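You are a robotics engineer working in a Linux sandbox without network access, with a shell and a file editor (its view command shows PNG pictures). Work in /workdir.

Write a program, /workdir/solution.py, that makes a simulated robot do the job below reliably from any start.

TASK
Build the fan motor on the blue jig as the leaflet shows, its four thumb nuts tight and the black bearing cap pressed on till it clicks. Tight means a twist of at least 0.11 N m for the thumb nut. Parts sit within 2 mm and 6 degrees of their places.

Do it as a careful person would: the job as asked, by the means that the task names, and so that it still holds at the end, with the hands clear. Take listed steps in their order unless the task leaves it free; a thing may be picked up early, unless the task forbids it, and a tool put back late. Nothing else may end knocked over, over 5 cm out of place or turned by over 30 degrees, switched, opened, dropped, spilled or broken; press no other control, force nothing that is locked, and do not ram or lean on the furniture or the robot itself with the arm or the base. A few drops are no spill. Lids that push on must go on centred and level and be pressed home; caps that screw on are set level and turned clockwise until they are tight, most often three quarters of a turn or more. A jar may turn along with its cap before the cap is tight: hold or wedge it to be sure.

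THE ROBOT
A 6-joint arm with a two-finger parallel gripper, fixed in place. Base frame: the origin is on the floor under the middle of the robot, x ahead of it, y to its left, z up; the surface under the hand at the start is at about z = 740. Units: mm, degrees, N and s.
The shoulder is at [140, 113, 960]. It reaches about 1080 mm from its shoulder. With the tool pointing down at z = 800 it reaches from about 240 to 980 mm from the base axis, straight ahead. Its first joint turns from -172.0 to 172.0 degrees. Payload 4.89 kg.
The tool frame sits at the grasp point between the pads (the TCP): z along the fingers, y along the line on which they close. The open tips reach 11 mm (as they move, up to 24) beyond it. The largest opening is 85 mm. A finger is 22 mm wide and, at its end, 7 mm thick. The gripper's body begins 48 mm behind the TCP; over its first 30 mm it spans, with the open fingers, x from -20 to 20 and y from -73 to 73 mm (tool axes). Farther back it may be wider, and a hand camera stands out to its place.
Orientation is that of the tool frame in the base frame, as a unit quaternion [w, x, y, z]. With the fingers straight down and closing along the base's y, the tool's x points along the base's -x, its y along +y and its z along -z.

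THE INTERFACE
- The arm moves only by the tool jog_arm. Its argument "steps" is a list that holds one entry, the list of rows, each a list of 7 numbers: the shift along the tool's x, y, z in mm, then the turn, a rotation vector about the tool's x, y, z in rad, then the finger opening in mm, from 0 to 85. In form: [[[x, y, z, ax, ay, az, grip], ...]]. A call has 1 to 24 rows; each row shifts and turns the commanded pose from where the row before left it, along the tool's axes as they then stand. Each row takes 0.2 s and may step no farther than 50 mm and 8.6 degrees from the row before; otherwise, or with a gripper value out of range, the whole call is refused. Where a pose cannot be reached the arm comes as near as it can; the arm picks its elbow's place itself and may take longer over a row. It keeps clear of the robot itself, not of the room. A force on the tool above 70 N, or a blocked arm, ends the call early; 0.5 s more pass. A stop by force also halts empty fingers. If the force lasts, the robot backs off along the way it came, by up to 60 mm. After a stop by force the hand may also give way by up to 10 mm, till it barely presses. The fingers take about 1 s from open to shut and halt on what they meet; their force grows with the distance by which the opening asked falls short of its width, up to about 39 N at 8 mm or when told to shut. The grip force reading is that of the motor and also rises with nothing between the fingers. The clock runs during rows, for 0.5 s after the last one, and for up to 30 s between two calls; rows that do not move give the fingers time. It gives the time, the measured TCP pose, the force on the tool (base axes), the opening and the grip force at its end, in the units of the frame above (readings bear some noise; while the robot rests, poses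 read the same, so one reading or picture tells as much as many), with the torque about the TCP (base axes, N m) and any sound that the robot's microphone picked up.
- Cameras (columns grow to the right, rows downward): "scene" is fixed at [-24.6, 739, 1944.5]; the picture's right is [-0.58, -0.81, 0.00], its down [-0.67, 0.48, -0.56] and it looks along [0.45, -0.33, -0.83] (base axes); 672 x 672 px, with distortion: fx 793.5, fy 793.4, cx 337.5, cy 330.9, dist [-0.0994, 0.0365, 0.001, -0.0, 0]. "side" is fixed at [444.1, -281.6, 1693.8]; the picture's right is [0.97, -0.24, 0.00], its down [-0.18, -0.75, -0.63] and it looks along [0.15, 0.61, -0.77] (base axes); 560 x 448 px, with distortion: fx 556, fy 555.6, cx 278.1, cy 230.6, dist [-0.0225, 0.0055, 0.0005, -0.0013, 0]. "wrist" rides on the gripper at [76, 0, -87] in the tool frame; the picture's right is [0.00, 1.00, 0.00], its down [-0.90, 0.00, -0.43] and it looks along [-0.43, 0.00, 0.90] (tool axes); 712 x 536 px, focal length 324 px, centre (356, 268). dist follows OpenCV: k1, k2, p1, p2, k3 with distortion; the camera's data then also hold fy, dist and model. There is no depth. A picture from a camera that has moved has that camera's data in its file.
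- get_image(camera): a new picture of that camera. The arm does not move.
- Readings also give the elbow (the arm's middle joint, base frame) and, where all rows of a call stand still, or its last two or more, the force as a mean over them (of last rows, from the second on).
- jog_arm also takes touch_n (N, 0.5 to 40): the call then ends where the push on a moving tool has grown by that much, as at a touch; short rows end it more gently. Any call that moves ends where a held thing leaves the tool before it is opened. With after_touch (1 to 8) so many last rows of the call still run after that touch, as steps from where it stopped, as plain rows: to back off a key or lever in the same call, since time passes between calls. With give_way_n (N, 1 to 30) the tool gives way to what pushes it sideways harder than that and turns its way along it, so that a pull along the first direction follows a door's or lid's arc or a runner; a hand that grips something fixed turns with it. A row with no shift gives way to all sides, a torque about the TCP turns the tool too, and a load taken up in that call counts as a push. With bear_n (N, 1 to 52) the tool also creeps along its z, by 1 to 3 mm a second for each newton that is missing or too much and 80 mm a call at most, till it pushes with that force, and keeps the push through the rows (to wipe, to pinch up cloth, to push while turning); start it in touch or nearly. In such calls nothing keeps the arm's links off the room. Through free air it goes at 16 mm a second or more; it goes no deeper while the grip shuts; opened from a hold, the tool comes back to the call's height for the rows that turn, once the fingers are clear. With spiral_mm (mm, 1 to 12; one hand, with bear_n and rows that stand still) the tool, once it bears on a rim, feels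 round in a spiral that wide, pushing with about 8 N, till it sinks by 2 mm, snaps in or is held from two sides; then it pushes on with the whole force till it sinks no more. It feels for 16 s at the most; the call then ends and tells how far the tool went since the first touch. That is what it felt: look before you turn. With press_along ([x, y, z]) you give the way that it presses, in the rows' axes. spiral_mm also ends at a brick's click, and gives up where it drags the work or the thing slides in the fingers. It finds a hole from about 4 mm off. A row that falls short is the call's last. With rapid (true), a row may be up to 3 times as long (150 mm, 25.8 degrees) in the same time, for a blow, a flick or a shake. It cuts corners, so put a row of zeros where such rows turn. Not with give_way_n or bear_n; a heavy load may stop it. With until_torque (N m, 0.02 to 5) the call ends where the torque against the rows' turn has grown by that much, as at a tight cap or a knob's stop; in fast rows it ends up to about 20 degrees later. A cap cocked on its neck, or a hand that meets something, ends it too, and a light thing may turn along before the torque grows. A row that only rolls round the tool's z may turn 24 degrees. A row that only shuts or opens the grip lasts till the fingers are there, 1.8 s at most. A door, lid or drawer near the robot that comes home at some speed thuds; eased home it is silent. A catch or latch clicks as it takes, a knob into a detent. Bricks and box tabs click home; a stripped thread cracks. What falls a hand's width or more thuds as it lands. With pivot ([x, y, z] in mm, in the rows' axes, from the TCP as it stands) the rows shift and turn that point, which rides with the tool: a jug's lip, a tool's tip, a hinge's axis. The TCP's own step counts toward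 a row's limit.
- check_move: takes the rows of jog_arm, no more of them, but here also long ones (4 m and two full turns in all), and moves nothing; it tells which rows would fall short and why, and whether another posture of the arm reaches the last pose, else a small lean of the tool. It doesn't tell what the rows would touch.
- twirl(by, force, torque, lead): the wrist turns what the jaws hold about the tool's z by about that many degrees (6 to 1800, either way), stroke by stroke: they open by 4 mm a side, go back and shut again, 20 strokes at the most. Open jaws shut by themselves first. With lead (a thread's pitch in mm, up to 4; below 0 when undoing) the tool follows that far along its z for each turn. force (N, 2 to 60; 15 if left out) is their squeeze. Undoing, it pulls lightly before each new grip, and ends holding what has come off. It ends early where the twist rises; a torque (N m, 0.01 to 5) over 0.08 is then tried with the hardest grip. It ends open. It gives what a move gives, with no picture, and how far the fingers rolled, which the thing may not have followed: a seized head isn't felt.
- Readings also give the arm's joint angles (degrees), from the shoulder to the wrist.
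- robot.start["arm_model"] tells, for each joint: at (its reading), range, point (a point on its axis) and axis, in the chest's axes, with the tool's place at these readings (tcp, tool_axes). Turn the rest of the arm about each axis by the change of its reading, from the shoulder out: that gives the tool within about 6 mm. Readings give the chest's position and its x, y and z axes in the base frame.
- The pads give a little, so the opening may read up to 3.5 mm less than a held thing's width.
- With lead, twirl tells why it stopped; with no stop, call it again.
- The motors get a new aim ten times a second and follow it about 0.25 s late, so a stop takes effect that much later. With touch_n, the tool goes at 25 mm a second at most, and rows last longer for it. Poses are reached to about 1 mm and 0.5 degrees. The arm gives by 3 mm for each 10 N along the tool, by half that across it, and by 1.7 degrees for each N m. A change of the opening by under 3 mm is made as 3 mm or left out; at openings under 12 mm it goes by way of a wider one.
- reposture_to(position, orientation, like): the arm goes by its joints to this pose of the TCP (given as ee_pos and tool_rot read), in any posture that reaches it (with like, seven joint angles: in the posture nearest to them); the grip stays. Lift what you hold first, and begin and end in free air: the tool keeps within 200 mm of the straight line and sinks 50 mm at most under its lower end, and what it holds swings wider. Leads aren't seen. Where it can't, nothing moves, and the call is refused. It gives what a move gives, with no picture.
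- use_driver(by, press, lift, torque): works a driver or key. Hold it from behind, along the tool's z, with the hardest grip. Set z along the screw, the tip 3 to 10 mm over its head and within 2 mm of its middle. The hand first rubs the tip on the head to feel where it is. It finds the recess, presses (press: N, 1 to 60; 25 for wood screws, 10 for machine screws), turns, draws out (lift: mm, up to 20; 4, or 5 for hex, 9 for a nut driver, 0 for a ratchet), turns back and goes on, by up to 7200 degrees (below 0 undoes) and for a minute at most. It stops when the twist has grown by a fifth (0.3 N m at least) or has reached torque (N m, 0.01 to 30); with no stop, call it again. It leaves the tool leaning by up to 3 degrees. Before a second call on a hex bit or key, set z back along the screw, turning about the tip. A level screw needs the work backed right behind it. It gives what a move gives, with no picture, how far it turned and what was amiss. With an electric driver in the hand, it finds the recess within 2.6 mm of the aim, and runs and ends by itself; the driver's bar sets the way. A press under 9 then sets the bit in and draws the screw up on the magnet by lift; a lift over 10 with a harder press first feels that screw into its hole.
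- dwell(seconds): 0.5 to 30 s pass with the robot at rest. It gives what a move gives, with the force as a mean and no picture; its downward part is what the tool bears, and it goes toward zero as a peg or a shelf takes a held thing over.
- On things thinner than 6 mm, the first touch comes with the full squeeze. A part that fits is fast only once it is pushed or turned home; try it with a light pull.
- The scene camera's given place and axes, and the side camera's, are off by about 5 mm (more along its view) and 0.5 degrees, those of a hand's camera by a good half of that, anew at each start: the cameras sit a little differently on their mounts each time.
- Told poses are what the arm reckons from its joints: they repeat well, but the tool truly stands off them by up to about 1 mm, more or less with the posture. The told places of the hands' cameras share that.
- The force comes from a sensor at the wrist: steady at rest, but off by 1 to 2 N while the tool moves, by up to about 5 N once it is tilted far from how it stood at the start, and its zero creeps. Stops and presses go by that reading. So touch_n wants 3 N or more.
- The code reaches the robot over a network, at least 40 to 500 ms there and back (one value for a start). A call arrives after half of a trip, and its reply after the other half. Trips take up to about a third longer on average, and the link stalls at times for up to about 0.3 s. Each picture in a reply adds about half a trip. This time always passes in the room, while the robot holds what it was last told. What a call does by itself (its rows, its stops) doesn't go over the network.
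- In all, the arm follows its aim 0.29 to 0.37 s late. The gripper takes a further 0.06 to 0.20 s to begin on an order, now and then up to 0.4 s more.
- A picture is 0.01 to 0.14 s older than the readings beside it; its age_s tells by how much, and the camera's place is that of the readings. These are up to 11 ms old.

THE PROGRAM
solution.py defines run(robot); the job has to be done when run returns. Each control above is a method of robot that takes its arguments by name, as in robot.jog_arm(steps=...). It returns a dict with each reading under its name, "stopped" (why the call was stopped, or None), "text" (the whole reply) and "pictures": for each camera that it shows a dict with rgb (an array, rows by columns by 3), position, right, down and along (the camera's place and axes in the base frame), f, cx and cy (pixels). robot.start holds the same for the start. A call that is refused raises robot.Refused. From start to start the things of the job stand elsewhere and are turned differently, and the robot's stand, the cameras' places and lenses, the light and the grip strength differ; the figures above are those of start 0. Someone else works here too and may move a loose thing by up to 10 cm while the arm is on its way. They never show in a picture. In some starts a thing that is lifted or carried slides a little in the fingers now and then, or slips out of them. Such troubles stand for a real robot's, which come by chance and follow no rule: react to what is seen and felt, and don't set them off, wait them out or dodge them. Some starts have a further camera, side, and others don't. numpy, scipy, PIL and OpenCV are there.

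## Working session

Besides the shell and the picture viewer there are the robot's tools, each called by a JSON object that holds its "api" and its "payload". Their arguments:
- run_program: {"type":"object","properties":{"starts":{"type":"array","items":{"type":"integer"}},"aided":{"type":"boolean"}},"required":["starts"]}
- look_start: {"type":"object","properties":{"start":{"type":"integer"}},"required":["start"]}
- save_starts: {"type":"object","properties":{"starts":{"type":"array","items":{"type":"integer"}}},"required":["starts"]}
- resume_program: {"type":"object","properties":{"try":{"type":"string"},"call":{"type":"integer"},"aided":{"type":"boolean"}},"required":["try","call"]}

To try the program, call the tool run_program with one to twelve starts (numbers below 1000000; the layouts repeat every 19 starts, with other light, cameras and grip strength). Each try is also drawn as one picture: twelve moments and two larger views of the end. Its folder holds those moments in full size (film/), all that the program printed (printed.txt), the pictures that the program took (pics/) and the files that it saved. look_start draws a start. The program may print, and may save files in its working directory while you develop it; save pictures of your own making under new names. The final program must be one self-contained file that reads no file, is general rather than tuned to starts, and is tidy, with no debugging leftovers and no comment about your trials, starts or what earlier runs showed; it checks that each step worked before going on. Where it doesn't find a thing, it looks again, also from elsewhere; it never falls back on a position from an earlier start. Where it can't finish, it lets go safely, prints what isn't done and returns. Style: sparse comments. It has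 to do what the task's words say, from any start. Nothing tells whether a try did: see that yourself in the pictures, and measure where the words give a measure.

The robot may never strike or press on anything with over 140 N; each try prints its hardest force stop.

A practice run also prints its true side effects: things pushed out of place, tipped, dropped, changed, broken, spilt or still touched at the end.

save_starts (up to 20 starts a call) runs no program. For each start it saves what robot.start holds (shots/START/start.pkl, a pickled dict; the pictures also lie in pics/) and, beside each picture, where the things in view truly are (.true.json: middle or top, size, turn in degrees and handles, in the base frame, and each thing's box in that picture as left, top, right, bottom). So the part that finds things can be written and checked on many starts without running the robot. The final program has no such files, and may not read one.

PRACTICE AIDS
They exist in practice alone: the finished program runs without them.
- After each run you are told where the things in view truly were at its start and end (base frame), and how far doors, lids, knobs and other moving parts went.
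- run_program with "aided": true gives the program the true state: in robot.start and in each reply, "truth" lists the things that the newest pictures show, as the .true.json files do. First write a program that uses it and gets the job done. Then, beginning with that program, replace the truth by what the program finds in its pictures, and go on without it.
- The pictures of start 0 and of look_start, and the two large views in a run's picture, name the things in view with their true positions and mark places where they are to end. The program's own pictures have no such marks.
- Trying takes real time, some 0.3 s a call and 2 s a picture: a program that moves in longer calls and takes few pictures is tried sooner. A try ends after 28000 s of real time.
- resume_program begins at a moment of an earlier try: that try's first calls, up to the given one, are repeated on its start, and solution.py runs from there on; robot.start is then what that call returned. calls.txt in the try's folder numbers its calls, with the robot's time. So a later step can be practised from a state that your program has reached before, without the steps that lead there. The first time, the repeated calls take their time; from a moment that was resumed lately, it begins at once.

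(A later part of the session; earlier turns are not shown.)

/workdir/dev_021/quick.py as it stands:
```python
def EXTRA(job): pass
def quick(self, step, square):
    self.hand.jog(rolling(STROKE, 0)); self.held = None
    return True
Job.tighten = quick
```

View /workdir/m.png

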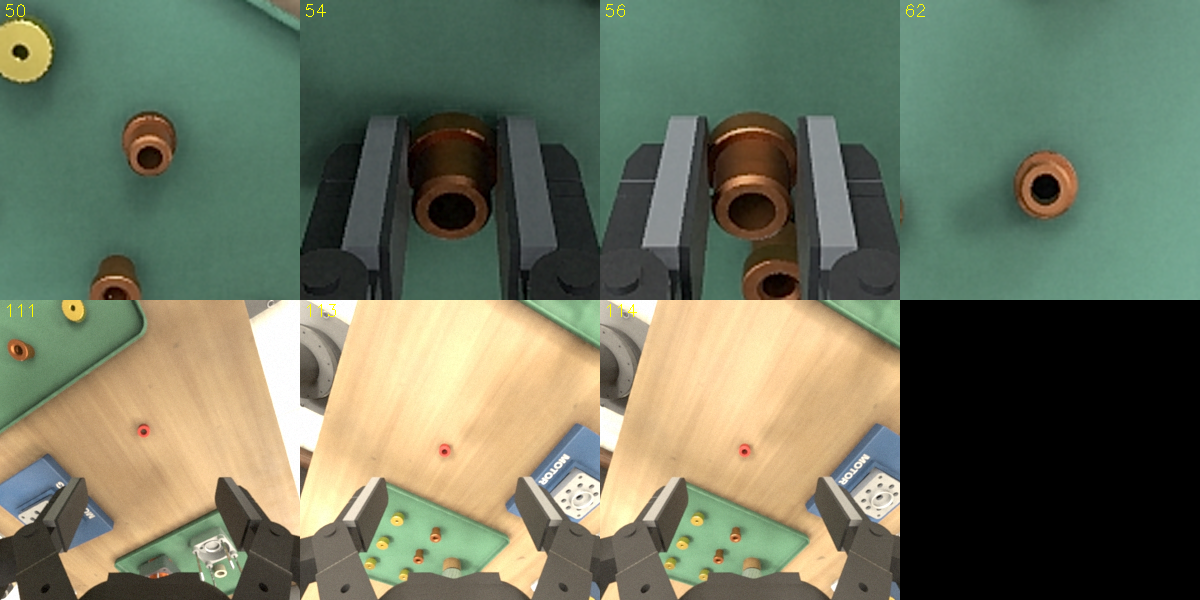

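```bash
cd /workdir; wc -l dev/*.py mk.sh; cat mk.sh; cat dev/core.py
```

```text
   14 dev/cl.py
  450 dev/core.py
   80 dev/e1.py
   30 dev/e2.py
  168 dev/e3.py
   14 dev/e4.py
    5 dev/ed.py
   67 dev/fallen.py
   63 dev/harness.py
  498 dev/job.py
  196 dev/parts.py
    5 dev/quick.py
   37 dev/stage1.py
   25 dev/tools.py
    5 dev/x1.py
   19 dev/x2.py
   14 dev/x3.py
    5 dev/x4.py
   30 dev/x5.py
   20 dev/x6.py
    9 dev/x7.py
    5 mk.sh
 1759 total
#!/bin/bash
# usage: mk.sh RESUME STOP [extra.py]
cd /workdir
{ cat dev/core.py dev/parts.py dev/fallen.py dev/job.py dev/harness.py; echo "RESUME = $1"; echo "STOP = $2"; if [ -n "$3" ]; then cat $3; else echo "def EXTRA(job): pass"; fi; } > solution.py
python3 -c "import ast;ast.parse(open('solution.py').read())"
"""Builds the fan motor on the blue jig, following the leaflet's twelve steps."""
import re
from collections import namedtuple
from dataclasses import dataclass
from itertools import product

import cv2
import numpy as np
from scipy.optimize import least_squares
from scipy.spatial.transform import Rotation

# The hand camera's nominal place and axes in the tool frame.
MOUNT = np.array([76.25, 0.0, -86.5])
MOUNT_AXES = np.array([[0, 1, 0], [-0.90274, 0, -0.43019], [-0.43019, 0, 0.90274]])
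UP = np.array([0.0, 0.0, 1.0])
WRIST_LEVER = 242.0
GIVE = np.array([0.15, 0.15, 0.3])
FIRST_JOINT = np.array([60.0, 0.0, 960.0])
NOMINAL_TABLE = 740.0

JIG_HALF = (54.8, 74.7)
JIG_HEIGHT = 17.7
TRAY_FLOOR = 4.0
STUD = 23.0
STUD_TOP = 65.0
SHAFT_TOP = 111.0
NUT_START = 61.2
FELT_GRIP = 19.0
STROKE = 95.0
TIGHT = 0.19


class Trouble(Exception):
    """The job can't go on."""


class Lost(Exception):
    """The part has left the fingers."""


# ---------------------------------------------------------------- geometry

def turn(degrees):
    c, s = np.cos(np.radians(degrees)), np.sin(np.radians(degrees))
    return np.array([[c, -s, 0], [s, c, 0], [0, 0, 1]])


def attitude(yaw, lean=0.0, roll=0.0):
    """The tool's axes with the fingers down, their tips swung away from the camera's side by lean."""
    return Rotation.from_euler('ZXY', [yaw, roll, -lean], degrees=True).as_matrix() * [-1, 1, -1]


def angles_of(axes):
    yaw, roll, pitch = Rotation.from_matrix(axes * [-1, 1, -1]).as_euler('ZXY', degrees=True)
    return np.array([yaw, -pitch, roll])


def wrap(angle, period):
    return (angle + period / 2) % period - period / 2


def at(xy, z):
    return np.array([xy[0], xy[1], z], float)


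def at_level(pose, rise):
    return pose + [0, 0, rise, 0]


def in_work_area(place):
    return place[0] > 300 and np.linalg.norm(place[:2] - FIRST_JOINT[:2]) < 1100


def reaches(target, axes):
    """Whether the arm gets to a pose with its elbow still a little bent."""
    wrist = target - WRIST_LEVER * axes[:, 2] - FIRST_JOINT
    radius = np.linalg.norm(wrist[:2])
    pitch = np.arctan2(axes[:2, 2] @ wrist[:2] / radius, -axes[2, 2])
    return np.hypot(np.sqrt(radius ** 2 - 134 ** 2) - 100 * np.cos(pitch), wrist[2] - 100 * np.sin(pitch)) < 812


def drawn_in(target, axes):
    """The target, brought nearer to the first joint as far as the arm needs it."""
    inward = at(FIRST_JOINT - target, 0) / np.linalg.norm((FIRST_JOINT - target)[:2])
    return next((target + way * inward for way in range(0, 400, 2) if reaches(target + way * inward, axes)), target)


def tip_reach(opening):
    return float(np.interp(opening, [0, 15, 25, 40, 60, 72, 85], [24, 24.4, 24, 22.6, 18.9, 15.7, 11]))


# A curve is an array of rows (point, tangent).

def circle(radius, z, centre=(0, 0), count=48):
    a = np.arange(count) * 2 * np.pi / count
    return np.column_stack([centre[0] + radius * np.cos(a), centre[1] + radius * np.sin(a), np.full(count, z),
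                            -np.sin(a), np.cos(a), np.zeros(count)])


def line(a, b, count):
    along = np.subtract(b, a) / np.linalg.norm(np.subtract(b, a))
    return np.hstack([np.linspace(a, b, count), np.tile(along, (count, 1))])


def rectangle(a, b, z, corner, count=20):
    return np.vstack([line((a, corner - b, z), (a, b - corner, z), count),
                      line((a - corner, b, z), (corner - a, b, z), count),
                      line((-a, b - corner, z), (-a, corner - b, z), count),
                      line((corner - a, -b, z), (a - corner, -b, z), count)])


def holes(pitch_radius, radius, z, number, first):
    return np.vstack([circle(radius, z, turn(first + 360 * i / number)[:2, 0] * pitch_radius, 10)
                      for i in range(number)])


def moved(curve, axes, origin):
    return np.hstack([curve[:, :3] @ axes.T + origin, curve[:, 3:] @ axes.T])


def placed(curve, pose):
    return moved(curve, turn(pose[3]), pose[:3])


# ---------------------------------------------------------------- pictures

def grain_of(image):
    """Each pixel's edge direction as a doubled angle, with a length near 1 on a clear edge."""
    dx, dy = (cv2.Sobel(image, cv2.CV_32F, *order, scale=0.125) for order in ((1, 0), (0, 1)))
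    grain = np.dstack([(dx * dx - dy * dy).sum(2), 2 * (dx * dy).sum(2)])
    return grain / ((dx * dx + dy * dy).sum(2, keepdims=True) + 60)


class View:
    """A picture of the hand camera, with the tool's pose and the camera's corrected pose."""

    def __init__(self, picture, opening, mount, shift):
        self.image = cv2.GaussianBlur(picture['rgb'].astype(np.float32), (0, 0), 0.6)
        self.grain = grain_of(self.image)
        self.focal = picture['f']
        self.centre = np.array([picture['cx'], picture['cy']]) - 0.5
        self.opening = opening
        u, _, vt = np.linalg.svd(np.array([picture['right'], picture['down'], picture['along']], float))
        self.tool_axes = (u @ vt).T @ MOUNT_AXES
        self.tool = np.array(picture['position'], float) - self.tool_axes @ MOUNT - shift
        self.remount(mount)

    def remount(self, mount):
        self.eye = self.tool + self.tool_axes @ (MOUNT + mount[:3])
        self.axes = MOUNT_AXES @ Rotation.from_rotvec(mount[3:]).as_matrix().T @ self.tool_axes.T

    def project(self, points):
        q = (points - self.eye) @ self.axes.T
        return q[..., :2] / np.maximum(q[..., 2:], 1.0) * self.focal + self.centre

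    def sample(self, pixels, image=None):
        pixels = pixels.astype(np.float32)
        return cv2.remap(self.image if image is None else image, pixels[..., 0], pixels[..., 1], cv2.INTER_CUBIC)

    def in_frame(self, points):
        pixels = self.project(points)
        return ((pixels > 4) & (pixels < np.array(self.image.shape[1::-1]) - 5)).all(-1)

    def shows(self, points):
        """Which points lie in the picture and aren't behind the fingers."""
        inside = self.in_frame(points)
        eye = (self.eye - self.tool) @ self.tool_axes
        ray = (points - self.tool) @ self.tool_axes - eye
        gap, tip = self.opening / 2, tip_reach(self.opening)
        for x, depth in ((11, tip - 2), (0, tip + 1), (-11, tip - 8)):
            share = (x - eye[0]) / np.minimum(ray[..., 0], -1e-6)
            y, z = np.abs(eye[1] + share * ray[..., 1]), eye[2] + share * ray[..., 2]
            finger = (y > gap - 0.5) & (y < gap + 13) & (z < depth)
            links = ((y > gap - 0.5) & (z < tip - 36)) | (z < -42)
            inside &= ~((finger | links) & (share < 1))
        return inside

    def plan(self, centre, half, step):
        """The level plane through centre as seen from above: colours, and the places they belong to."""
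        grid = np.arange(-half, half + step / 2, step)
        places = np.stack(np.broadcast_arrays(centre[0] + grid[:, None], centre[1] + grid, centre[2]), -1)
        return np.clip(self.sample(self.project(places)), 0, 255), places

    def edges(self, curve, reach, masked=True):
        """The strongest edge across each point of a curve: pixels, normals, weights."""
        pixels = self.project(curve[:, :3])
        along = self.project(curve[:, :3] + 0.1 * curve[:, 3:]) - pixels
        along /= np.linalg.norm(along, axis=1, keepdims=True) + 1e-9
        normal = np.column_stack([-along[:, 1], along[:, 0]])
        offsets = np.arange(-reach - 1, reach + 1.01, 0.25)
        across = pixels[:, None] + offsets[:, None] * normal[:, None]
        profile = sum(self.sample(across + k * along[:, None]) for k in (-1, 0, 1)) / 3
        slope = np.linalg.norm(profile[:, 4:] - profile[:, :-4], axis=2)
        best = np.clip(slope.argmax(1), 2, slope.shape[1] - 3)
        a, b, c = (slope[np.arange(len(curve)), best + k] for k in (-2, 0, 2))
        offset = offsets[best + 2] + np.clip(0.25 * (a - c) / np.minimum(a - 2 * b + c, -1e-6), -0.5, 0.5)
        weight = ((b > a) & (b > c) & (b > 3)) * np.minimum(b / 12, 1)
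        if masked:
            weight = weight * self.shows(curve[:, :3])
        return pixels + offset[:, None] * normal, normal, weight

    def match(self, curve, shifts):
        """For each shift of a curve, how well the picture's edges run along it: 0 by chance, 1 at best."""
        points = curve[:, :3] + np.reshape(shifts, (-1, 1, 3))
        pixels = self.project(points)
        along = (self.project(points + 0.1 * curve[:, 3:]) - pixels) @ [1, 1j]
        across = -(along / (np.abs(along) + 1e-9)) ** 2
        grain = self.sample(pixels, self.grain)
        seen = self.shows(points)
        agreement = (grain[..., 0] * across.real + grain[..., 1] * across.imag) * seen
        return agreement.sum(1) / np.maximum(seen.sum(1), len(curve) / 2)

    def misfit(self, curve, edges):
        pixels, normal, _ = edges
        return ((self.project(curve[:, :3]) - pixels) * normal).sum(1)


def fit(views, curve_of, guess, reaches=(5, 3, 2, 1.5)):
    """Fits curve_of(parameters) to the views' edges. Gives the parameters and the share of the curve found."""
    values = np.array(guess, float)
    for reach in reaches:
        found = [view.edges(curve_of(values), reach) for view in views]
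        start = values.copy()

        def residuals(trial):
            curve = curve_of(trial)
            return np.concatenate([e[2] * v.misfit(curve, e) for v, e in zip(views, found)] + [0.05 * (trial - start)])

        values = least_squares(residuals, values, loss='cauchy', f_scale=max(0.4, reach / 4), max_nfev=20).x
    curve = curve_of(values)
    good = sum(((np.abs(v.misfit(curve, e)) < 0.9) & (e[2] > 0)).sum() for v, e in zip(views, found))
    seen = sum(v.shows(curve[:, :3]).sum() for v in views)
    return values, good / max(seen, len(curve) * len(views) / 3)


def fit_pose(views, curve, pose, free, reaches=(5, 3, 2, 1.5)):
    """Fits the entries free of a level pose (x, y, z, yaw)."""
    def pose_of(values):
        full = np.array(pose, float)
        full[free] = values
        return full

    values, share = fit(views, lambda v: placed(curve, pose_of(v)), np.array(pose, float)[free], reaches)
    return pose_of(values), share


def patches(mask, places, step):
    """For each patch of a plan's mask: its area, and the corners of the rectangle round it."""
    mask = cv2.morphologyEx(mask.astype(np.uint8), cv2.MORPH_OPEN, np.ones((3, 3), np.uint8))
    return [(cv2.contourArea(c) * step ** 2, cv2.boxPoints(cv2.minAreaRect(c))[:, ::-1] * step + places[0, 0, :2])
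            for c in cv2.findContours(mask, cv2.RETR_EXTERNAL, cv2.CHAIN_APPROX_NONE)[0]]


def blue_plates(colours, places, step):
    """The poses of the blue patches in a plan that have the size of the jig's top, the likeliest first."""
    blueness = (colours[..., 2] - colours[..., :2].max(-1)) / (colours.sum(-1) + 30)
    plates = []
    for doubt, limit in enumerate((0.08, 0.05, 0.02, 0.0)):
        for area, box in patches(blueness > limit, places, step):
            short, long = sorted((box[1] - box[0], box[2] - box[1]), key=np.linalg.norm)
            error = abs(np.linalg.norm(short) - 2 * JIG_HALF[0]) + abs(np.linalg.norm(long) - 2 * JIG_HALF[1])
            yaw = wrap(np.degrees(np.arctan2(short[1], short[0])), 180)
            if error < 45 and area > 10000:
                plates.append((error + 3 * doubt, np.array([*box.mean(0), places[0, 0, 2], yaw])))
    return [pose for _, pose in sorted(plates, key=lambda plate: plate[0])]


def green_trays(colours, places, step):
    greenness = (colours[..., 1] - colours[..., [0, 2]].max(-1)) / (colours.sum(-1) + 30)
    return [box for area, box in patches(greenness > 0.025, places, step) if 8000 < area < 80000]


def fixed_plan(picture, z):
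    """What a fixed camera shows of the level plane at z in front of the robot, as from above."""
    grid = np.arange(-900, 900, 3.0)
    places = np.stack(np.broadcast_arrays(grid[grid > -450, None] + 600, grid + 150, z), -1)
    axes = np.array([picture['right'], picture['down'], picture['along']], float)
    q = (places - picture['position']) @ axes.T
    q = q[..., :2] / np.maximum(q[..., 2:], 1.0)
    r2 = np.minimum((q ** 2).sum(-1, keepdims=True), 1.0)
    k1, k2 = picture.get('dist', (0, 0))[:2]
    pixels = (q * (1 + k1 * r2 + k2 * r2 ** 2) * picture['f'] + [picture['cx'], picture['cy']]).astype(np.float32)
    return cv2.remap(picture['rgb'].astype(np.float32), pixels[..., 0], pixels[..., 1], cv2.INTER_LINEAR), places, 3.0


JIG_OUTLINE = rectangle(*JIG_HALF, -0.8, 5, 30)


def pad_outline(opening):
    """The light flanks of the two finger pads, in the tool frame."""
    gap, back = opening / 2, tip_reach(opening) - 37.4
    return np.vstack([line((11, side * (gap + y), back + 2), (11, side * (gap + y), back + 22), 14)
                      for side in (-1, 1) for y in (1.3, 6.6)]
                     + [line((11, side * (gap + 2.6), back), (11, side * (gap + 5.3), back), 6) for side in (-1, 1)])


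def calibrate(views, guesses):
    """Finds how the camera sits on its mount, and the jig's pose, from views of the jig and of the open fingers."""
    found = [view.edges(placed(JIG_OUTLINE, fit_pose([view], JIG_OUTLINE, guess, [0, 1, 2, 3], (8, 5, 3))[0]), 3)
             for view, guess in zip(views, guesses)]
    values = np.concatenate([np.zeros(6), np.mean(guesses, 0)])
    pads = pad_outline(views[0].opening)
    pads_in = [moved(pads, view.tool_axes, view.tool) for view in views]
    found_pads = []

    def residuals(trial):
        curve = placed(JIG_OUTLINE, trial[6:])
        out = [trial[:6] * [0.02, 0.02, 0.02 if found_pads else 5, 10, 10, 10]]
        for view in views:
            view.remount(trial[:6])
        out += [e[2] * v.misfit(curve, e) for v, e in zip(views, found)]
        out += [0.5 * e[2] * v.misfit(c, e) for v, c, e in zip(views, pads_in, found_pads)]
        return np.concatenate(out)

    def solve(start):
        result = least_squares(residuals, start, loss='cauchy', f_scale=0.5, x_scale='jac').x
        residuals(result)
        return result

    def lowered(depth):
        return values + depth * (np.eye(10)[2] - np.eye(10)[8])

    def pad_score(depth):
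        residuals(lowered(depth))
        edges = [v.edges(c, 2, False) for v, c in zip(views, pads_in)]
        return sum((e[2] * np.exp(-v.misfit(c, e) ** 2)).sum() for v, c, e in zip(views, pads_in, edges))

    values = solve(values)
    # The camera's height on the hand shows only in the fingers.
    values = lowered(max(np.arange(-15, 15.1, 0.5), key=pad_score))
    residuals(values)
    for reach in (3, 2):
        found = [view.edges(placed(JIG_OUTLINE, values[6:]), reach) for view in views]
        found_pads = [view.edges(curve, reach, False) for view, curve in zip(views, pads_in)]
        values = solve(values)
    share = fit_pose(views, JIG_OUTLINE, values[6:], [0, 1], (1.5,))[1]
    return values[:6], values[6:], share


# ---------------------------------------------------------------- the arm

class Hand:
    """Moves the arm. The joints go in steps of about 1 mm at the tool, so the commanded pose is kept track of."""

    def __init__(self, robot):
        self.robot = robot
        self.reading = robot.start
        self.grip = 85.0
        self.mount = np.zeros(6)
        self.shift = np.zeros(3)
        self.heard = ''
        self.resync()

    @property
    def position(self):
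        return np.array(self.reading['ee_pos'], float)

    @property
    def axes(self):
        w, x, y, z = self.reading['tool_rot']
        return Rotation.from_quat([x, y, z, w]).as_matrix()

    @property
    def yaw(self):
        return angles_of(self.aim_axes)[0]

    @property
    def opening(self):
        return self.reading['gripper_width']

    @property
    def force(self):
        return np.array(self.reading['force'], float)

    def resync(self):
        self.aim, self.aim_axes = self.position - GIVE * self.force, self.axes

    def jog(self, rows, **options):
        """Runs rows of shift, turn and, if given, opening. Gives the reason of a stop, or ''."""
        for first in range(0, len(rows), 24):
            batch = np.array([[*row, self.grip][:7] for row in rows[first:first + 24]], float)
            self.reading = self.robot.jog_arm(steps=[batch.tolist()], **options)
            self.grip = batch[-1, 6]
            self.heard += ' '.join(re.findall('heard: (.*)', self.reading['text']))
            stop = self.reading['stopped'] or ''
            start = self.aim
            for row in batch:
                self.aim = self.aim + self.aim_axes @ row[:3]
                self.aim_axes = self.aim_axes @ Rotation.from_rotvec(row[3:6]).as_matrix()
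            if stop:
                way = self.aim - start
                self.aim = start + way * ((self.position - start) @ way) / max(way @ way, 1.0)
            error = self.position - self.aim
            twist = Rotation.from_matrix(self.aim_axes.T @ self.axes).as_rotvec()
            drifted = np.linalg.norm(error) > (12 if self.force[2] > 3 else 5) or np.linalg.norm(twist) > 0.03
            if drifted or 'the measured one' in stop or 'out of reach' in self.reading['text'] or 'bear_n' in options:
                self.resync()
            elif not options and np.linalg.norm(self.force[:2]) < 2.5 and self.force[2] < 2:
                trust = min(0.4, np.abs(batch[:, :3]).sum() / 400)
                self.aim = self.aim + trust * error
                self.aim_axes = self.aim_axes @ Rotation.from_rotvec(0.5 * trust * twist).as_matrix()
            if stop:
                return stop
        return ''

    def rows_to(self, *targets, axes, stride=45.0):
        """Rows through the targets in straight lines; the turn to the new axes is made on the widest leg."""
        now = self.aim_axes
        angles = angles_of(now)
        legs = np.diff([self.aim, *targets], axis=0)
        widest = np.argmax(np.linalg.norm(legs[:, :2], axis=1))
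        rows = []
        for i, leg in enumerate(legs):
            swing = (angles_of(axes) - angles) * (i == widest)
            count = int(max(1, np.ceil(np.linalg.norm(leg) / stride), np.ceil(np.linalg.norm(swing) / 8)))
            for _ in range(count):
                angles += swing / count
                twist = Rotation.from_matrix(now.T @ attitude(*angles)).as_rotvec()
                twist *= min(1, 0.148 / (np.linalg.norm(twist) + 1e-9))
                rows.append([*(now.T @ leg / count), *twist])
                now = now @ Rotation.from_rotvec(twist).as_matrix()
        return rows

    def move(self, *targets, axes, stride=45.0, **options):
        return self.jog(self.rows_to(*targets, axes=axes, stride=stride), **options)

    def rise(self, height, stride=45.0, **options):
        """Straight up, or down if height is negative, without turning."""
        count = int(max(1, np.ceil(abs(height) / stride)))
        return self.jog([[*(self.aim_axes[2] * height / count), 0, 0, 0]] * count, **options)

    def trim(self, target):
        """Takes out what the first joint's steps leave sideways, by a slight swing at the wrist."""
        arm = turn(self.reading['joint angles'][0])
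        miss = (target - self.position) @ arm[:, 1]
        if 0.4 < abs(miss) < 1.5:
            self.jog([[*(self.aim_axes.T @ arm[:, 1] * miss), *(self.aim_axes.T @ arm[:, 0] * miss / WRIST_LEVER)]])

        return self.jog([[0, 0, 0, 0, 0, 0, np.clip(opening, 0, 85)]])

    def look(self):
        picture = self.robot.get_image(camera='wrist')['pictures']['wrist']
        return View(picture, self.opening, self.mount, self.shift)


def rolling(degrees, opening):
    """Rows that turn the tool clockwise as seen from above."""
    count = int(max(1, np.ceil(abs(degrees) / 23.9)))
    return [[0, 0, 0, 0, 0, np.radians(degrees / count), opening]] * count
```

```bash
cd /workdir; cat dev/parts.py
```

```text
# ---------------------------------------------------------------- the parts

@dataclass(eq=False)
class Part:
    name: str
    width: float
    height: float
    hold: float  # how far above the foot the finger tips go
    colour: str
    face: tuple  # radius and height of a ring that has the part's colour
    skirts: list  # radius and height of the walls' lower edges
    outline: np.ndarray  # the edges seen from above


REAR = Part('rear end shield', 58, 65, 7.5, 'grey', (27.5, 15), [], np.vstack([
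    rectangle(29.1, 29.1, 15, 12, 14), circle(26, 15), holes(20, 3.1, 2, 8, 0)]))
STATOR = Part('wound stator', 58, 36, 4, 'brown', (22.5, 35), [], np.vstack([
    rectangle(29.1, 29.1, 28.5, 7, 18), holes(32.53, 2.2, 28.5, 4, 45)]))
FRONT = Part('front end shield', 58, 21, 4.5, 'grey', (26, 15), [], np.vstack([
    rectangle(29.1, 29.1, 15, 7, 14), holes(32.53, 2.1, 15, 4, 45), holes(20, 3.1, 15, 8, 0)]))
ROTOR = Part('rotor', 7.5, 108, 55, 'grey', (13, 38), [], circle(17.3, 37.6))
FELT = Part('felt oil ring', 22, 12, 6, 'cream', (9.2, 12), [(11, 0.3)], np.vstack([
    circle(11, 11.7), circle(7.3, 11.3, count=24)]))
BUSH = Part('bronze bush', 18, 18, 12, 'brown', (7, 18), [(7, 0.5)], np.vstack([
    circle(9, 17.6), circle(4.1, 16.3, count=20)]))
SLEEVE = Part('spacer sleeve', 15, 10, 2.5, 'red', (6, 10), [(7.5, 0.3)], np.vstack([
    circle(7.5, 9.7), circle(4, 9.5, count=16)]))
NUT = Part('thumb nut', 18.5, 14, 7, 'yellow', (6, 14), [(9.25, 5.3)], np.vstack([
    circle(9.25, 13.7), circle(2.2, 13.7, count=12)]))
CAP = Part('bearing cap', 32, 21, 7, 'black', (10, 21), [(16.1, 0.3)], np.vstack([
    circle(16.1, 20.3), circle(4.4, 20.5, count=24)]))
PARTS = (REAR, STATOR, FRONT, ROTOR, CAP, FELT, NUT, BUSH, SLEEVE)

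# ranges of hue (degrees), saturation and brightness
COLOURS = {'grey': ((-180, 180), (0, 0.33), (60, 256)), 'cream': ((-180, 180), (0, 0.45), (60, 256)),
           'black': ((-180, 180), (0, 0.5), (0, 110)), 'red': ((-25, 13), (0.35, 1), (35, 256)),
           'brown': ((10, 32), (0.4, 1), (35, 256)), 'yellow': ((32, 80), (0.25, 1), (45, 256))}


def is_square(part):
    return part.width == 58


def span(part):
    return 41 if is_square(part) else np.abs(part.outline[:, :2]).max()


def tint(view, part, pose):
    points = placed(circle(*part.face), pose)[:, :3]
    points = points[view.shows(points)]
    if not len(points):
        return 0, 0, 0
    rgb = np.clip(np.median(view.sample(view.project(points[None])), 1, keepdims=True), 0, 255)
    hue, saturation, brightness = cv2.cvtColor(rgb, cv2.COLOR_RGB2HSV)[0, 0]
    return wrap(hue, 360), saturation, brightness


def has_colour(view, part, pose):
    return all(low <= value <= high for value, (low, high) in zip(tint(view, part, pose), COLOURS[part.colour]))


def edges_of(part, pose, view):
    """The part's edges that show in a view, in the part's own frame."""
    eye = ((view.eye - pose[:3]) @ turn(pose[3]))[:2]
    curves = [part.outline]
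    for radius, z in part.skirts:
        skirt = circle(radius, z, count=72)
        curves.append(skirt[skirt[:, :2] @ eye / radius > radius + 0.4 * np.linalg.norm(eye)])
    return np.vstack(curves)


def square_grid(half, step):
    steps = np.arange(-half, half + step / 2, step)
    return np.array([(x, y, 0) for x in steps for y in steps])


def spot(view, part, pose, reach):
    """The part's pose within reach of a guess, at the guessed height, and how well it matches."""
    curve = edges_of(part, pose, view)
    shifts = square_grid(reach, 0.5 if reach < 3.5 else 1.0)
    pose = pose + [*shifts[view.match(placed(curve, pose), shifts).argmax()], 0]
    pose = fit_pose([view], curve, pose, [0, 1, 3] if is_square(part) else [0, 1], (2.5, 1.5))[0]
    return pose, view.match(placed(curve, pose), np.zeros(3))[0]


def sound(view, part, pose, low, high):
    """How far above a guessed pose the part lies, between low and high, and how well it matches."""
    rises = np.arange(low, high, 0.25)
    scores = view.match(placed(edges_of(part, pose, view), pose), rises[:, None] * UP)
    return rises[scores.argmax()], scores.max()


def shaft_tip(view, motor):
    """Where the tip of the fitted rotor's shaft stands, and how well it matches."""
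    shifts = square_grid(2, 0.25)
    tip = placed(np.vstack([circle(3.75, SHAFT_TOP - 1.3), circle(2.5, SHAFT_TOP, count=16)]), motor)
    scores = view.match(tip, shifts) - 0.06 * np.linalg.norm(shifts, axis=1)
    log('  shaft', shifts[scores.argmax()], scores.max())
    return motor[:2] + shifts[scores.argmax(), :2], scores.max()


def likely_poses(view, part, centre, half):
    """Where in a plan of the view the part's top edges may lie."""
    top = part.outline[:, 2].max()
    colours, places = view.plan(centre + top * UP, half, 1.0)
    grain = grain_of(colours) * view.in_frame(places)[..., None]
    rim = part.outline[part.outline[:, 2] > top - 1]
    yaws = np.arange(-45, 45, 4.5) if is_square(part) else [0.0]
    scores = []
    for yaw in yaws:
        curve = placed(rim, [0, 0, 0, yaw])
        across = -(curve[:, 4] + 1j * curve[:, 3]) ** 2 / len(curve)
        kernel = np.zeros((81, 81, 2), np.float32)
        np.add.at(kernel, tuple(np.rint(curve[:, :2].T + 40).astype(int)), np.column_stack([across.real, across.imag]))
        scores.append(sum(cv2.filter2D(grain[..., i], -1, kernel[..., i]) for i in (0, 1)))
    best, turned = np.max(scores, 0), np.argmax(scores, 0)
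    peaks = np.argwhere((best == cv2.dilate(best, np.ones((15, 15)))) & (best > 0.3))
    peaks = sorted(map(tuple, peaks), key=lambda peak: -best[peak])[:10]
    return [np.array([*places[peak][:2], centre[2], yaws[turned[peak]]]) for peak in peaks]


def loose_parts(view, centre, half, kinds=PARTS):
    """The parts that stand upright at the centre's height, as (part, pose)."""
    matches = []
    for part in kinds:
        for pose in likely_poses(view, part, centre, half):
            if has_colour(view, part, pose):
                pose, score = spot(view, part, pose, 1.5)
                if score > 0.45:
                    matches.append((score + span(part) / 200, part, pose))
    found = []
    for _, part, pose in sorted(matches, key=lambda match: -match[0]):
        if all(np.linalg.norm(pose[:2] - other[:2]) > 0.7 * (span(part) + span(kind)) for kind, other in found):
            found.append((part, pose))
    return found


def grip_place(part, pose, axes):
    """Where the tool stands to grip an upright part."""
    height = max(part.hold, 2.5 + 11 * abs(axes[2, 0])) + 6
    return at(pose, pose[2] + height) - axes[:, 2] * (tip_reach(part.width) - 6)


def clearance(place, axes, opening, obstacles):
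    """The room between the hand at a pose and the tops of the obstacles."""
    x, y, z = ((obstacles - place) @ axes).T
    gap = opening / 2
    room = np.inf
    # Boxes: the middle along the tool's x, half the length and width, and the bottom above the finger tips.
    for middle, half_x, half_y, bottom in ((0, 11, gap + 7, -3), (0, 11, gap + 13, 8), (0, 15, gap + 35, 36),
                                           (0, 22, 75, 62), (76, 35, 30, 85), (0, 45, 45, 100), (0, 60, 110, 190)):
        distance = np.maximum(np.abs(x - middle) - half_x, np.abs(y) - half_y)
        room = min(room, distance[tip_reach(opening) - z > bottom].min(initial=np.inf))
    return room


def best_grasp(part, pose, obstacles):
    """The axes and opening with which the hand reaches an upright part and has most room."""
    grasps = []
    for yaw in wrap(pose[3], 90) + np.array([0, -90, 90]) if is_square(part) else np.arange(-90, 91, 7.5):
        for lean in range(0, 46, 3):
            axes = attitude(yaw, lean)
            place = grip_place(part, pose, axes)
            if abs(yaw) <= 100 and reaches(place + 60 * UP, axes):
                for margin in (7, 5, 3.5, 2.5):
                    room = min(clearance(place, axes, part.width + 2 * margin, obstacles), margin - 1)
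                    grasps.append((room - abs(yaw) / 200 - lean / 10, yaw, lean, margin))
                break
    if not grasps:
        raise Trouble(f'the {part.name} lies out of reach')
    _, yaw, lean, margin = max(grasps)
    return attitude(yaw, lean), part.width + 2 * margin


def headroom(part):
    """How far a carried part keeps above things; the rotor can slide farthest in the fingers."""
    return 30 if part is ROTOR else 12


def bulk(part, pose):
    """Points along the top of an upright part, and up its shaft or studs."""
    posts = {ROTOR: [(0, 0)], REAR: product((-STUD, STUD), repeat=2)}.get(part, [])
    return placed(np.vstack([part.outline] + [line((x, y, 20), (x, y, part.height), 8) for x, y in posts]), pose)[:, :3]


# seat: the level of the part's foot above the jig; entry: the level at which it first meets something;
# base: the part whose edges tell where the motor stands, and its level; place: its offset from the motor's axis
Step = namedtuple('Step', 'part seat entry base place', defaults=[(0, 0)])
STEPS = (Step(REAR, 0, 7, None), Step(FELT, 3, 10, (REAR, 0)), Step(BUSH, 3, 16, (REAR, 0)),
         Step(STATOR, 14, 60, (REAR, 0)), Step(ROTOR, 3, 34, (STATOR, 14)), Step(SLEEVE, 42, SHAFT_TOP, (STATOR, 14)),
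         Step(FRONT, 42, SHAFT_TOP, (STATOR, 14)),
         *(Step(NUT, 57, STUD_TOP, (FRONT, 42), (x * STUD, y * STUD)) for x, y in ((1, -1), (-1, 1), (1, 1), (-1, -1))),
         Step(FELT, 57, SHAFT_TOP, (FRONT, 42)), Step(BUSH, 57, SHAFT_TOP, (FRONT, 42)),
         Step(CAP, 57, SHAFT_TOP, (FRONT, 42)))
```

```bash
cd /workdir; cat dev/fallen.py; cat dev/harness.py; cat dev/quick.py; cat dev/ed.py; cat dev/tools.py
```

```text
# ---------------------------------------------------------------- parts that have fallen

def slab(low, high, corner):
    return np.vstack([rectangle(29.1, 29.1, z, corner, 12) for z in (low, high)])


def rims(*rings):
    return np.vstack([circle(radius, z, count=int(12 + 1.5 * radius)) for radius, z in rings])


def studs():
    return np.vstack([line((x + dx, y + dy, 18), (x + dx, y + dy, 64), 8) for x in (-STUD, STUD) for y in (-STUD, STUD)
                      for dx, dy in ((0, 0),)])


# waist: the level at which a part is gripped when it lies anyhow; drums: radius, bottom and top of its solid
# pieces, a square one being as wide as the part; edges: all that show from some side
Shape = namedtuple('Shape', 'waist drums edges')
SQUARE = 29.1
SHAPES = {
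    REAR: Shape(8.5, [(SQUARE, 0, 15)], np.vstack([slab(0, 15, 7), studs()])),
    STATOR: Shape(18, [(SQUARE, 7.5, 28.5), (25.5, 0, 36)], np.vstack([slab(7.5, 28.5, 7), rims((25, 0), (25, 36))])),
    FRONT: Shape(10, [(SQUARE, 0, 15), (13.5, 15, 21)], np.vstack([slab(0, 15, 7), rims((13.5, 21))])),
    ROTOR: Shape(80, [(3.75, 0, 108), (17.3, 15, 37.6)], rims((17.3, 15), (17.3, 37.6), (3.75, 0), (3.75, 108))),
    FELT: Shape(6, [(11, 0, 12)], rims((11, 0), (11, 12))),
    BUSH: Shape(13, [(7, 0, 12), (9, 12, 18)], rims((7, 0), (9, 12), (9, 18))),
    SLEEVE: Shape(5, [(7.5, 0, 10)], rims((7.5, 0), (7.5, 10))),
    NUT: Shape(9, [(5, 0, 5.3), (9.25, 5.3, 14)], rims((5, 0), (9.25, 5.3), (9.25, 14))),
    CAP: Shape(10.5, [(16.1, 0, 21)], rims((16.1, 0), (16.1, 21)))}

Grasp = namedtuple('Grasp', 'merit place axes width opening lean turns_left')


def closing_lines(part, origin, axes):
    """The ways in which the fingers can close on a part: the middle, direction and length of each line."""
    top = axes[:, 2]
    waist = origin + SHAPES[part].waist * top
    if is_square(part):
        lines = [(waist, axes[:, i], part.width) for i in (0, 1)]
    elif abs(top[2]) > 0.97:
        lines = [(waist, turn(yaw)[:, 0], part.width) for yaw in range(0, 180, 30)]
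    else:
        lines = [(waist, np.cross(top, UP) / np.linalg.norm(top[:2]), part.width)]
        lines += [(origin + part.height / 2 * top, top, part.height)] * (part is not ROTOR)
    return [(middle, side * way, width) for middle, way, width in lines for side in (1, -1) if abs(way[2]) < 0.6]


def righting_grasps(part, origin, axes, obstacles):
    """Grasps of a fallen part, each with the lean at which the hand then sets it down as near upright as it can."""
    floor = (SHAPES[part].edges[:, :3] @ axes[2]).min() + origin[2]
    for middle, closing, width in closing_lines(part, origin, axes):
        yaw, roll = np.degrees([np.arctan2(-closing[0], closing[1]), np.arcsin(closing[2])])
        top = axes[:, 2] @ attitude(yaw, 0, roll)
        pitch = np.degrees(np.arctan2(top[0], -top[2]))
        for lean, slide, margin, lift in product((30, 15, 0), (0, -5, 5), (12, 7, 4), (0, 3, 6)):
            tool = attitude(yaw, lean, roll)
            rests = [(abs(rest) / 90, lean - pitch + rest) for rest in range(-180, 181, 90)]
            turns_left, last = min(rest for rest in rests if -68 < rest[1] < 35) if abs(top[1]) < 0.5 else (1.5, lean)
            lowest = middle[2] + slide * tool[2, 0] - 11 * abs(tool[2, 0]) - (width / 2 + margin + 7) * abs(tool[2, 1])
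            depth = min(6, (lowest - floor - 1.5) / -tool[2, 2]) - lift
            place = middle + slide * tool[:, 0] + (depth - tip_reach(width)) * tool[:, 2]
            if -135 < yaw < 170 and width + 2 * margin <= 85 and depth > -2 and reaches(place + 50 * UP, tool):
                room = min(clearance(place, tool, width + 2 * margin, obstacles), margin - 2)
                merit = min(room / 2, 3 * room) + 1.5 * min(depth, 4) - 8 * turns_left - abs(slide) / 3 - abs(last) / 30
                yield Grasp(merit - abs(yaw) / 200, place, tool, width, width + 2 * margin, max(last, -60), turns_left)


import pickle, os, traceback
np.set_printoptions(precision=2, suppress=True, linewidth=250)
LOG = open('log.txt', 'w')
def log(*a):
    print(*[round(float(x), 2) if isinstance(x, (float, np.floating)) else x for x in a], file=LOG, flush=True)

class Counting:
    def __init__(self, robot, n=0):
        self._r = robot; self.n = n; self.start = robot.start; self.Refused = robot.Refused; self.truth = robot.start.get('truth'); self.pics = 0
    def __getattr__(self, k):
        f = getattr(self._r, k)
        def g(**kw):
            r = f(**kw); self.n += 1
            if r.get('truth') is not None: self.truth = r['truth']
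            with open('calls.log', 'a') as o:
                s = {a: (np.array(b).round(2).tolist() if a == 'steps' else b) for a, b in kw.items()}
                o.write(f"#{self.n} {k} {s}\n   " + r['text'].replace('\n', ' | ') + '\n')
            if 'heard' in r['text']: log('  HEARD', self.n, re.findall('heard: (.*)', r['text']))
            if k == 'get_image':
                pickle.dump((r['pictures'], JOB.hand.opening, JOB.hand.mount, JOB.hand.shift, r.get('truth')), open(f'v{self.n:03d}.pkl', 'wb'))
                LOG.write(f'<{self.n}>')
            return r
        return g

def truth_of(self, part, near=None):
    c = [t for t in self.robot.truth or [] if t['name'] == part.name]
    if not c: return ''
    near = self.hand.position if near is None else near
    t = min(c, key=lambda t: np.linalg.norm(np.subtract(t['centre'], near[:3])))
    return f"[true {t['centre'][:2]} foot {t['foot_top_z'][0] - self.jig[2]:.1f} yaw {t['yaw']} tilt {t['tilt']}]"
Job.truth_of = truth_of

class Pick(pickle.Pickler):
    def persistent_id(self, o): return o.name if isinstance(o, Part) else None
class Unpick(pickle.Unpickler):
    def persistent_load(self, n): return [p for p in PARTS if p.name == n][0]

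def run(robot):
    global JOB
    robot = Counting(robot)
    job = JOB = Job(robot)
    def save(i):
        with open(f'state{i}.pkl', 'wb') as f:
            Pick(f).dump((robot.n, {k: v for k, v in job.__dict__.items() if k not in ('robot', 'hand')}, {k: v for k, v in job.hand.__dict__.items() if k != 'robot'}))
        log(f'--- step {i} call {robot.n} t {job.hand.reading["t"]}')
    try:
        if RESUME:
            robot.n, js, hs = Unpick(open(f'/workdir/runs/{RESUME[0]}/state{RESUME[1]}.pkl', 'rb')).load()
            job.__dict__.update(js); job.hand.__dict__.update(hs)
        else:
            job.find_jig()
        while True:
            save(job.done)
            if job.done in (len(STEPS), STOP): break
            job.install(STEPS[job.done]); job.done += 1
        EXTRA(job)
        print('OK', job.done)
    except Exception as e:
        log(traceback.format_exc()); print('FAIL', job.done, repr(e))
        job.hand.look()
        for c in robot.start['pictures'] if not RESUME else ['scene']: robot.get_image(camera=c)
def EXTRA(job): pass
def quick(self, step, square):
    self.hand.jog(rolling(STROKE, 0))
    return True
Job.tighten = quick
def sub(f, a, b, n=1):
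    s = open(f).read(); assert s.count(a) >= 1, (f, a); assert n == 0 or s.count(a) == n, (f, a, s.count(a)); open(f, 'w').write(s.replace(a, b))
def between(f, a, b, new):
    s = open(f).read(); i = s.index(a); k = s.index(b, i + 1) if b else len(s); open(f, 'w').write(s[:i] + new + s[k:])
c, p, j, h = 'dev/core.py', 'dev/parts.py', 'dev/job.py', 'dev/harness.py'
import pickle, glob, re, sys, os
exec(open('/workdir/dev/core.py').read()); exec(open('/workdir/dev/parts.py').read())
np.set_printoptions(precision=2, suppress=True, linewidth=200)
def rundir(r): return glob.glob(f'/workdir/runs/{int(r):03d}_*')[0] if str(r).isdigit() else '/workdir/runs/' + r.replace('s', '_start')
def nums(r): return sorted(int(re.findall(r'v(\d+)\.pkl', f)[0]) for f in glob.glob(rundir(r) + '/v*.pkl'))
def LV(r, n):
    p, o, m, s, t = pickle.load(open(f'{rundir(r)}/v{n:03d}.pkl', 'rb'))
    v = View(p['wrist'], o, m, s); v.rgb = p['wrist']['rgb']; v.truth = t; v.n = n
    return v
def crop(v, centre=None, s=100, size=400, X=None, label=None, gamma=0.8):
    if centre is None: centre = v.tool + v.tool_axes @ [0, 0, 25]
    u = v.project(np.array(centre, float)[:3]).astype(int) if len(centre) > 2 else np.array(centre); k = size / (2 * s)
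    u = np.clip(u, 0, [712, 536])
    im = cv2.copyMakeBorder(v.rgb[:, :, ::-1], 400, 400, 400, 400, 0)
    im = cv2.resize(im[u[1] + 400 - s:u[1] + 400 + s, u[0] + 400 - s:u[0] + 400 + s], (size, size), interpolation=cv2.INTER_CUBIC)
    im = (255 * (im / 255.) ** gamma).astype(np.uint8)
    if X is not None:
        for q, ok in zip(v.project(X[:, :3]), v.shows(X[:, :3])):
            q = (q - u + s + 0.5) * k - 0.5
            cv2.circle(im, (int(q[0] * 16), int(q[1] * 16)), 14, (255, 0, 255) if ok else (255, 255, 0), -1, cv2.LINE_AA, 4)
    cv2.putText(im, str(v.n if label is None else label), (4, 16), 0, 0.55, (0, 255, 255), 1)
    return im
def sheet(ims, cols, name='/workdir/m.png'):
    ims = list(ims) + [np.zeros_like(ims[0])] * (-len(ims) % cols)
    cv2.imwrite(name, np.vstack([np.hstack(ims[i:i + cols]) for i in range(0, len(ims), cols)]))
```

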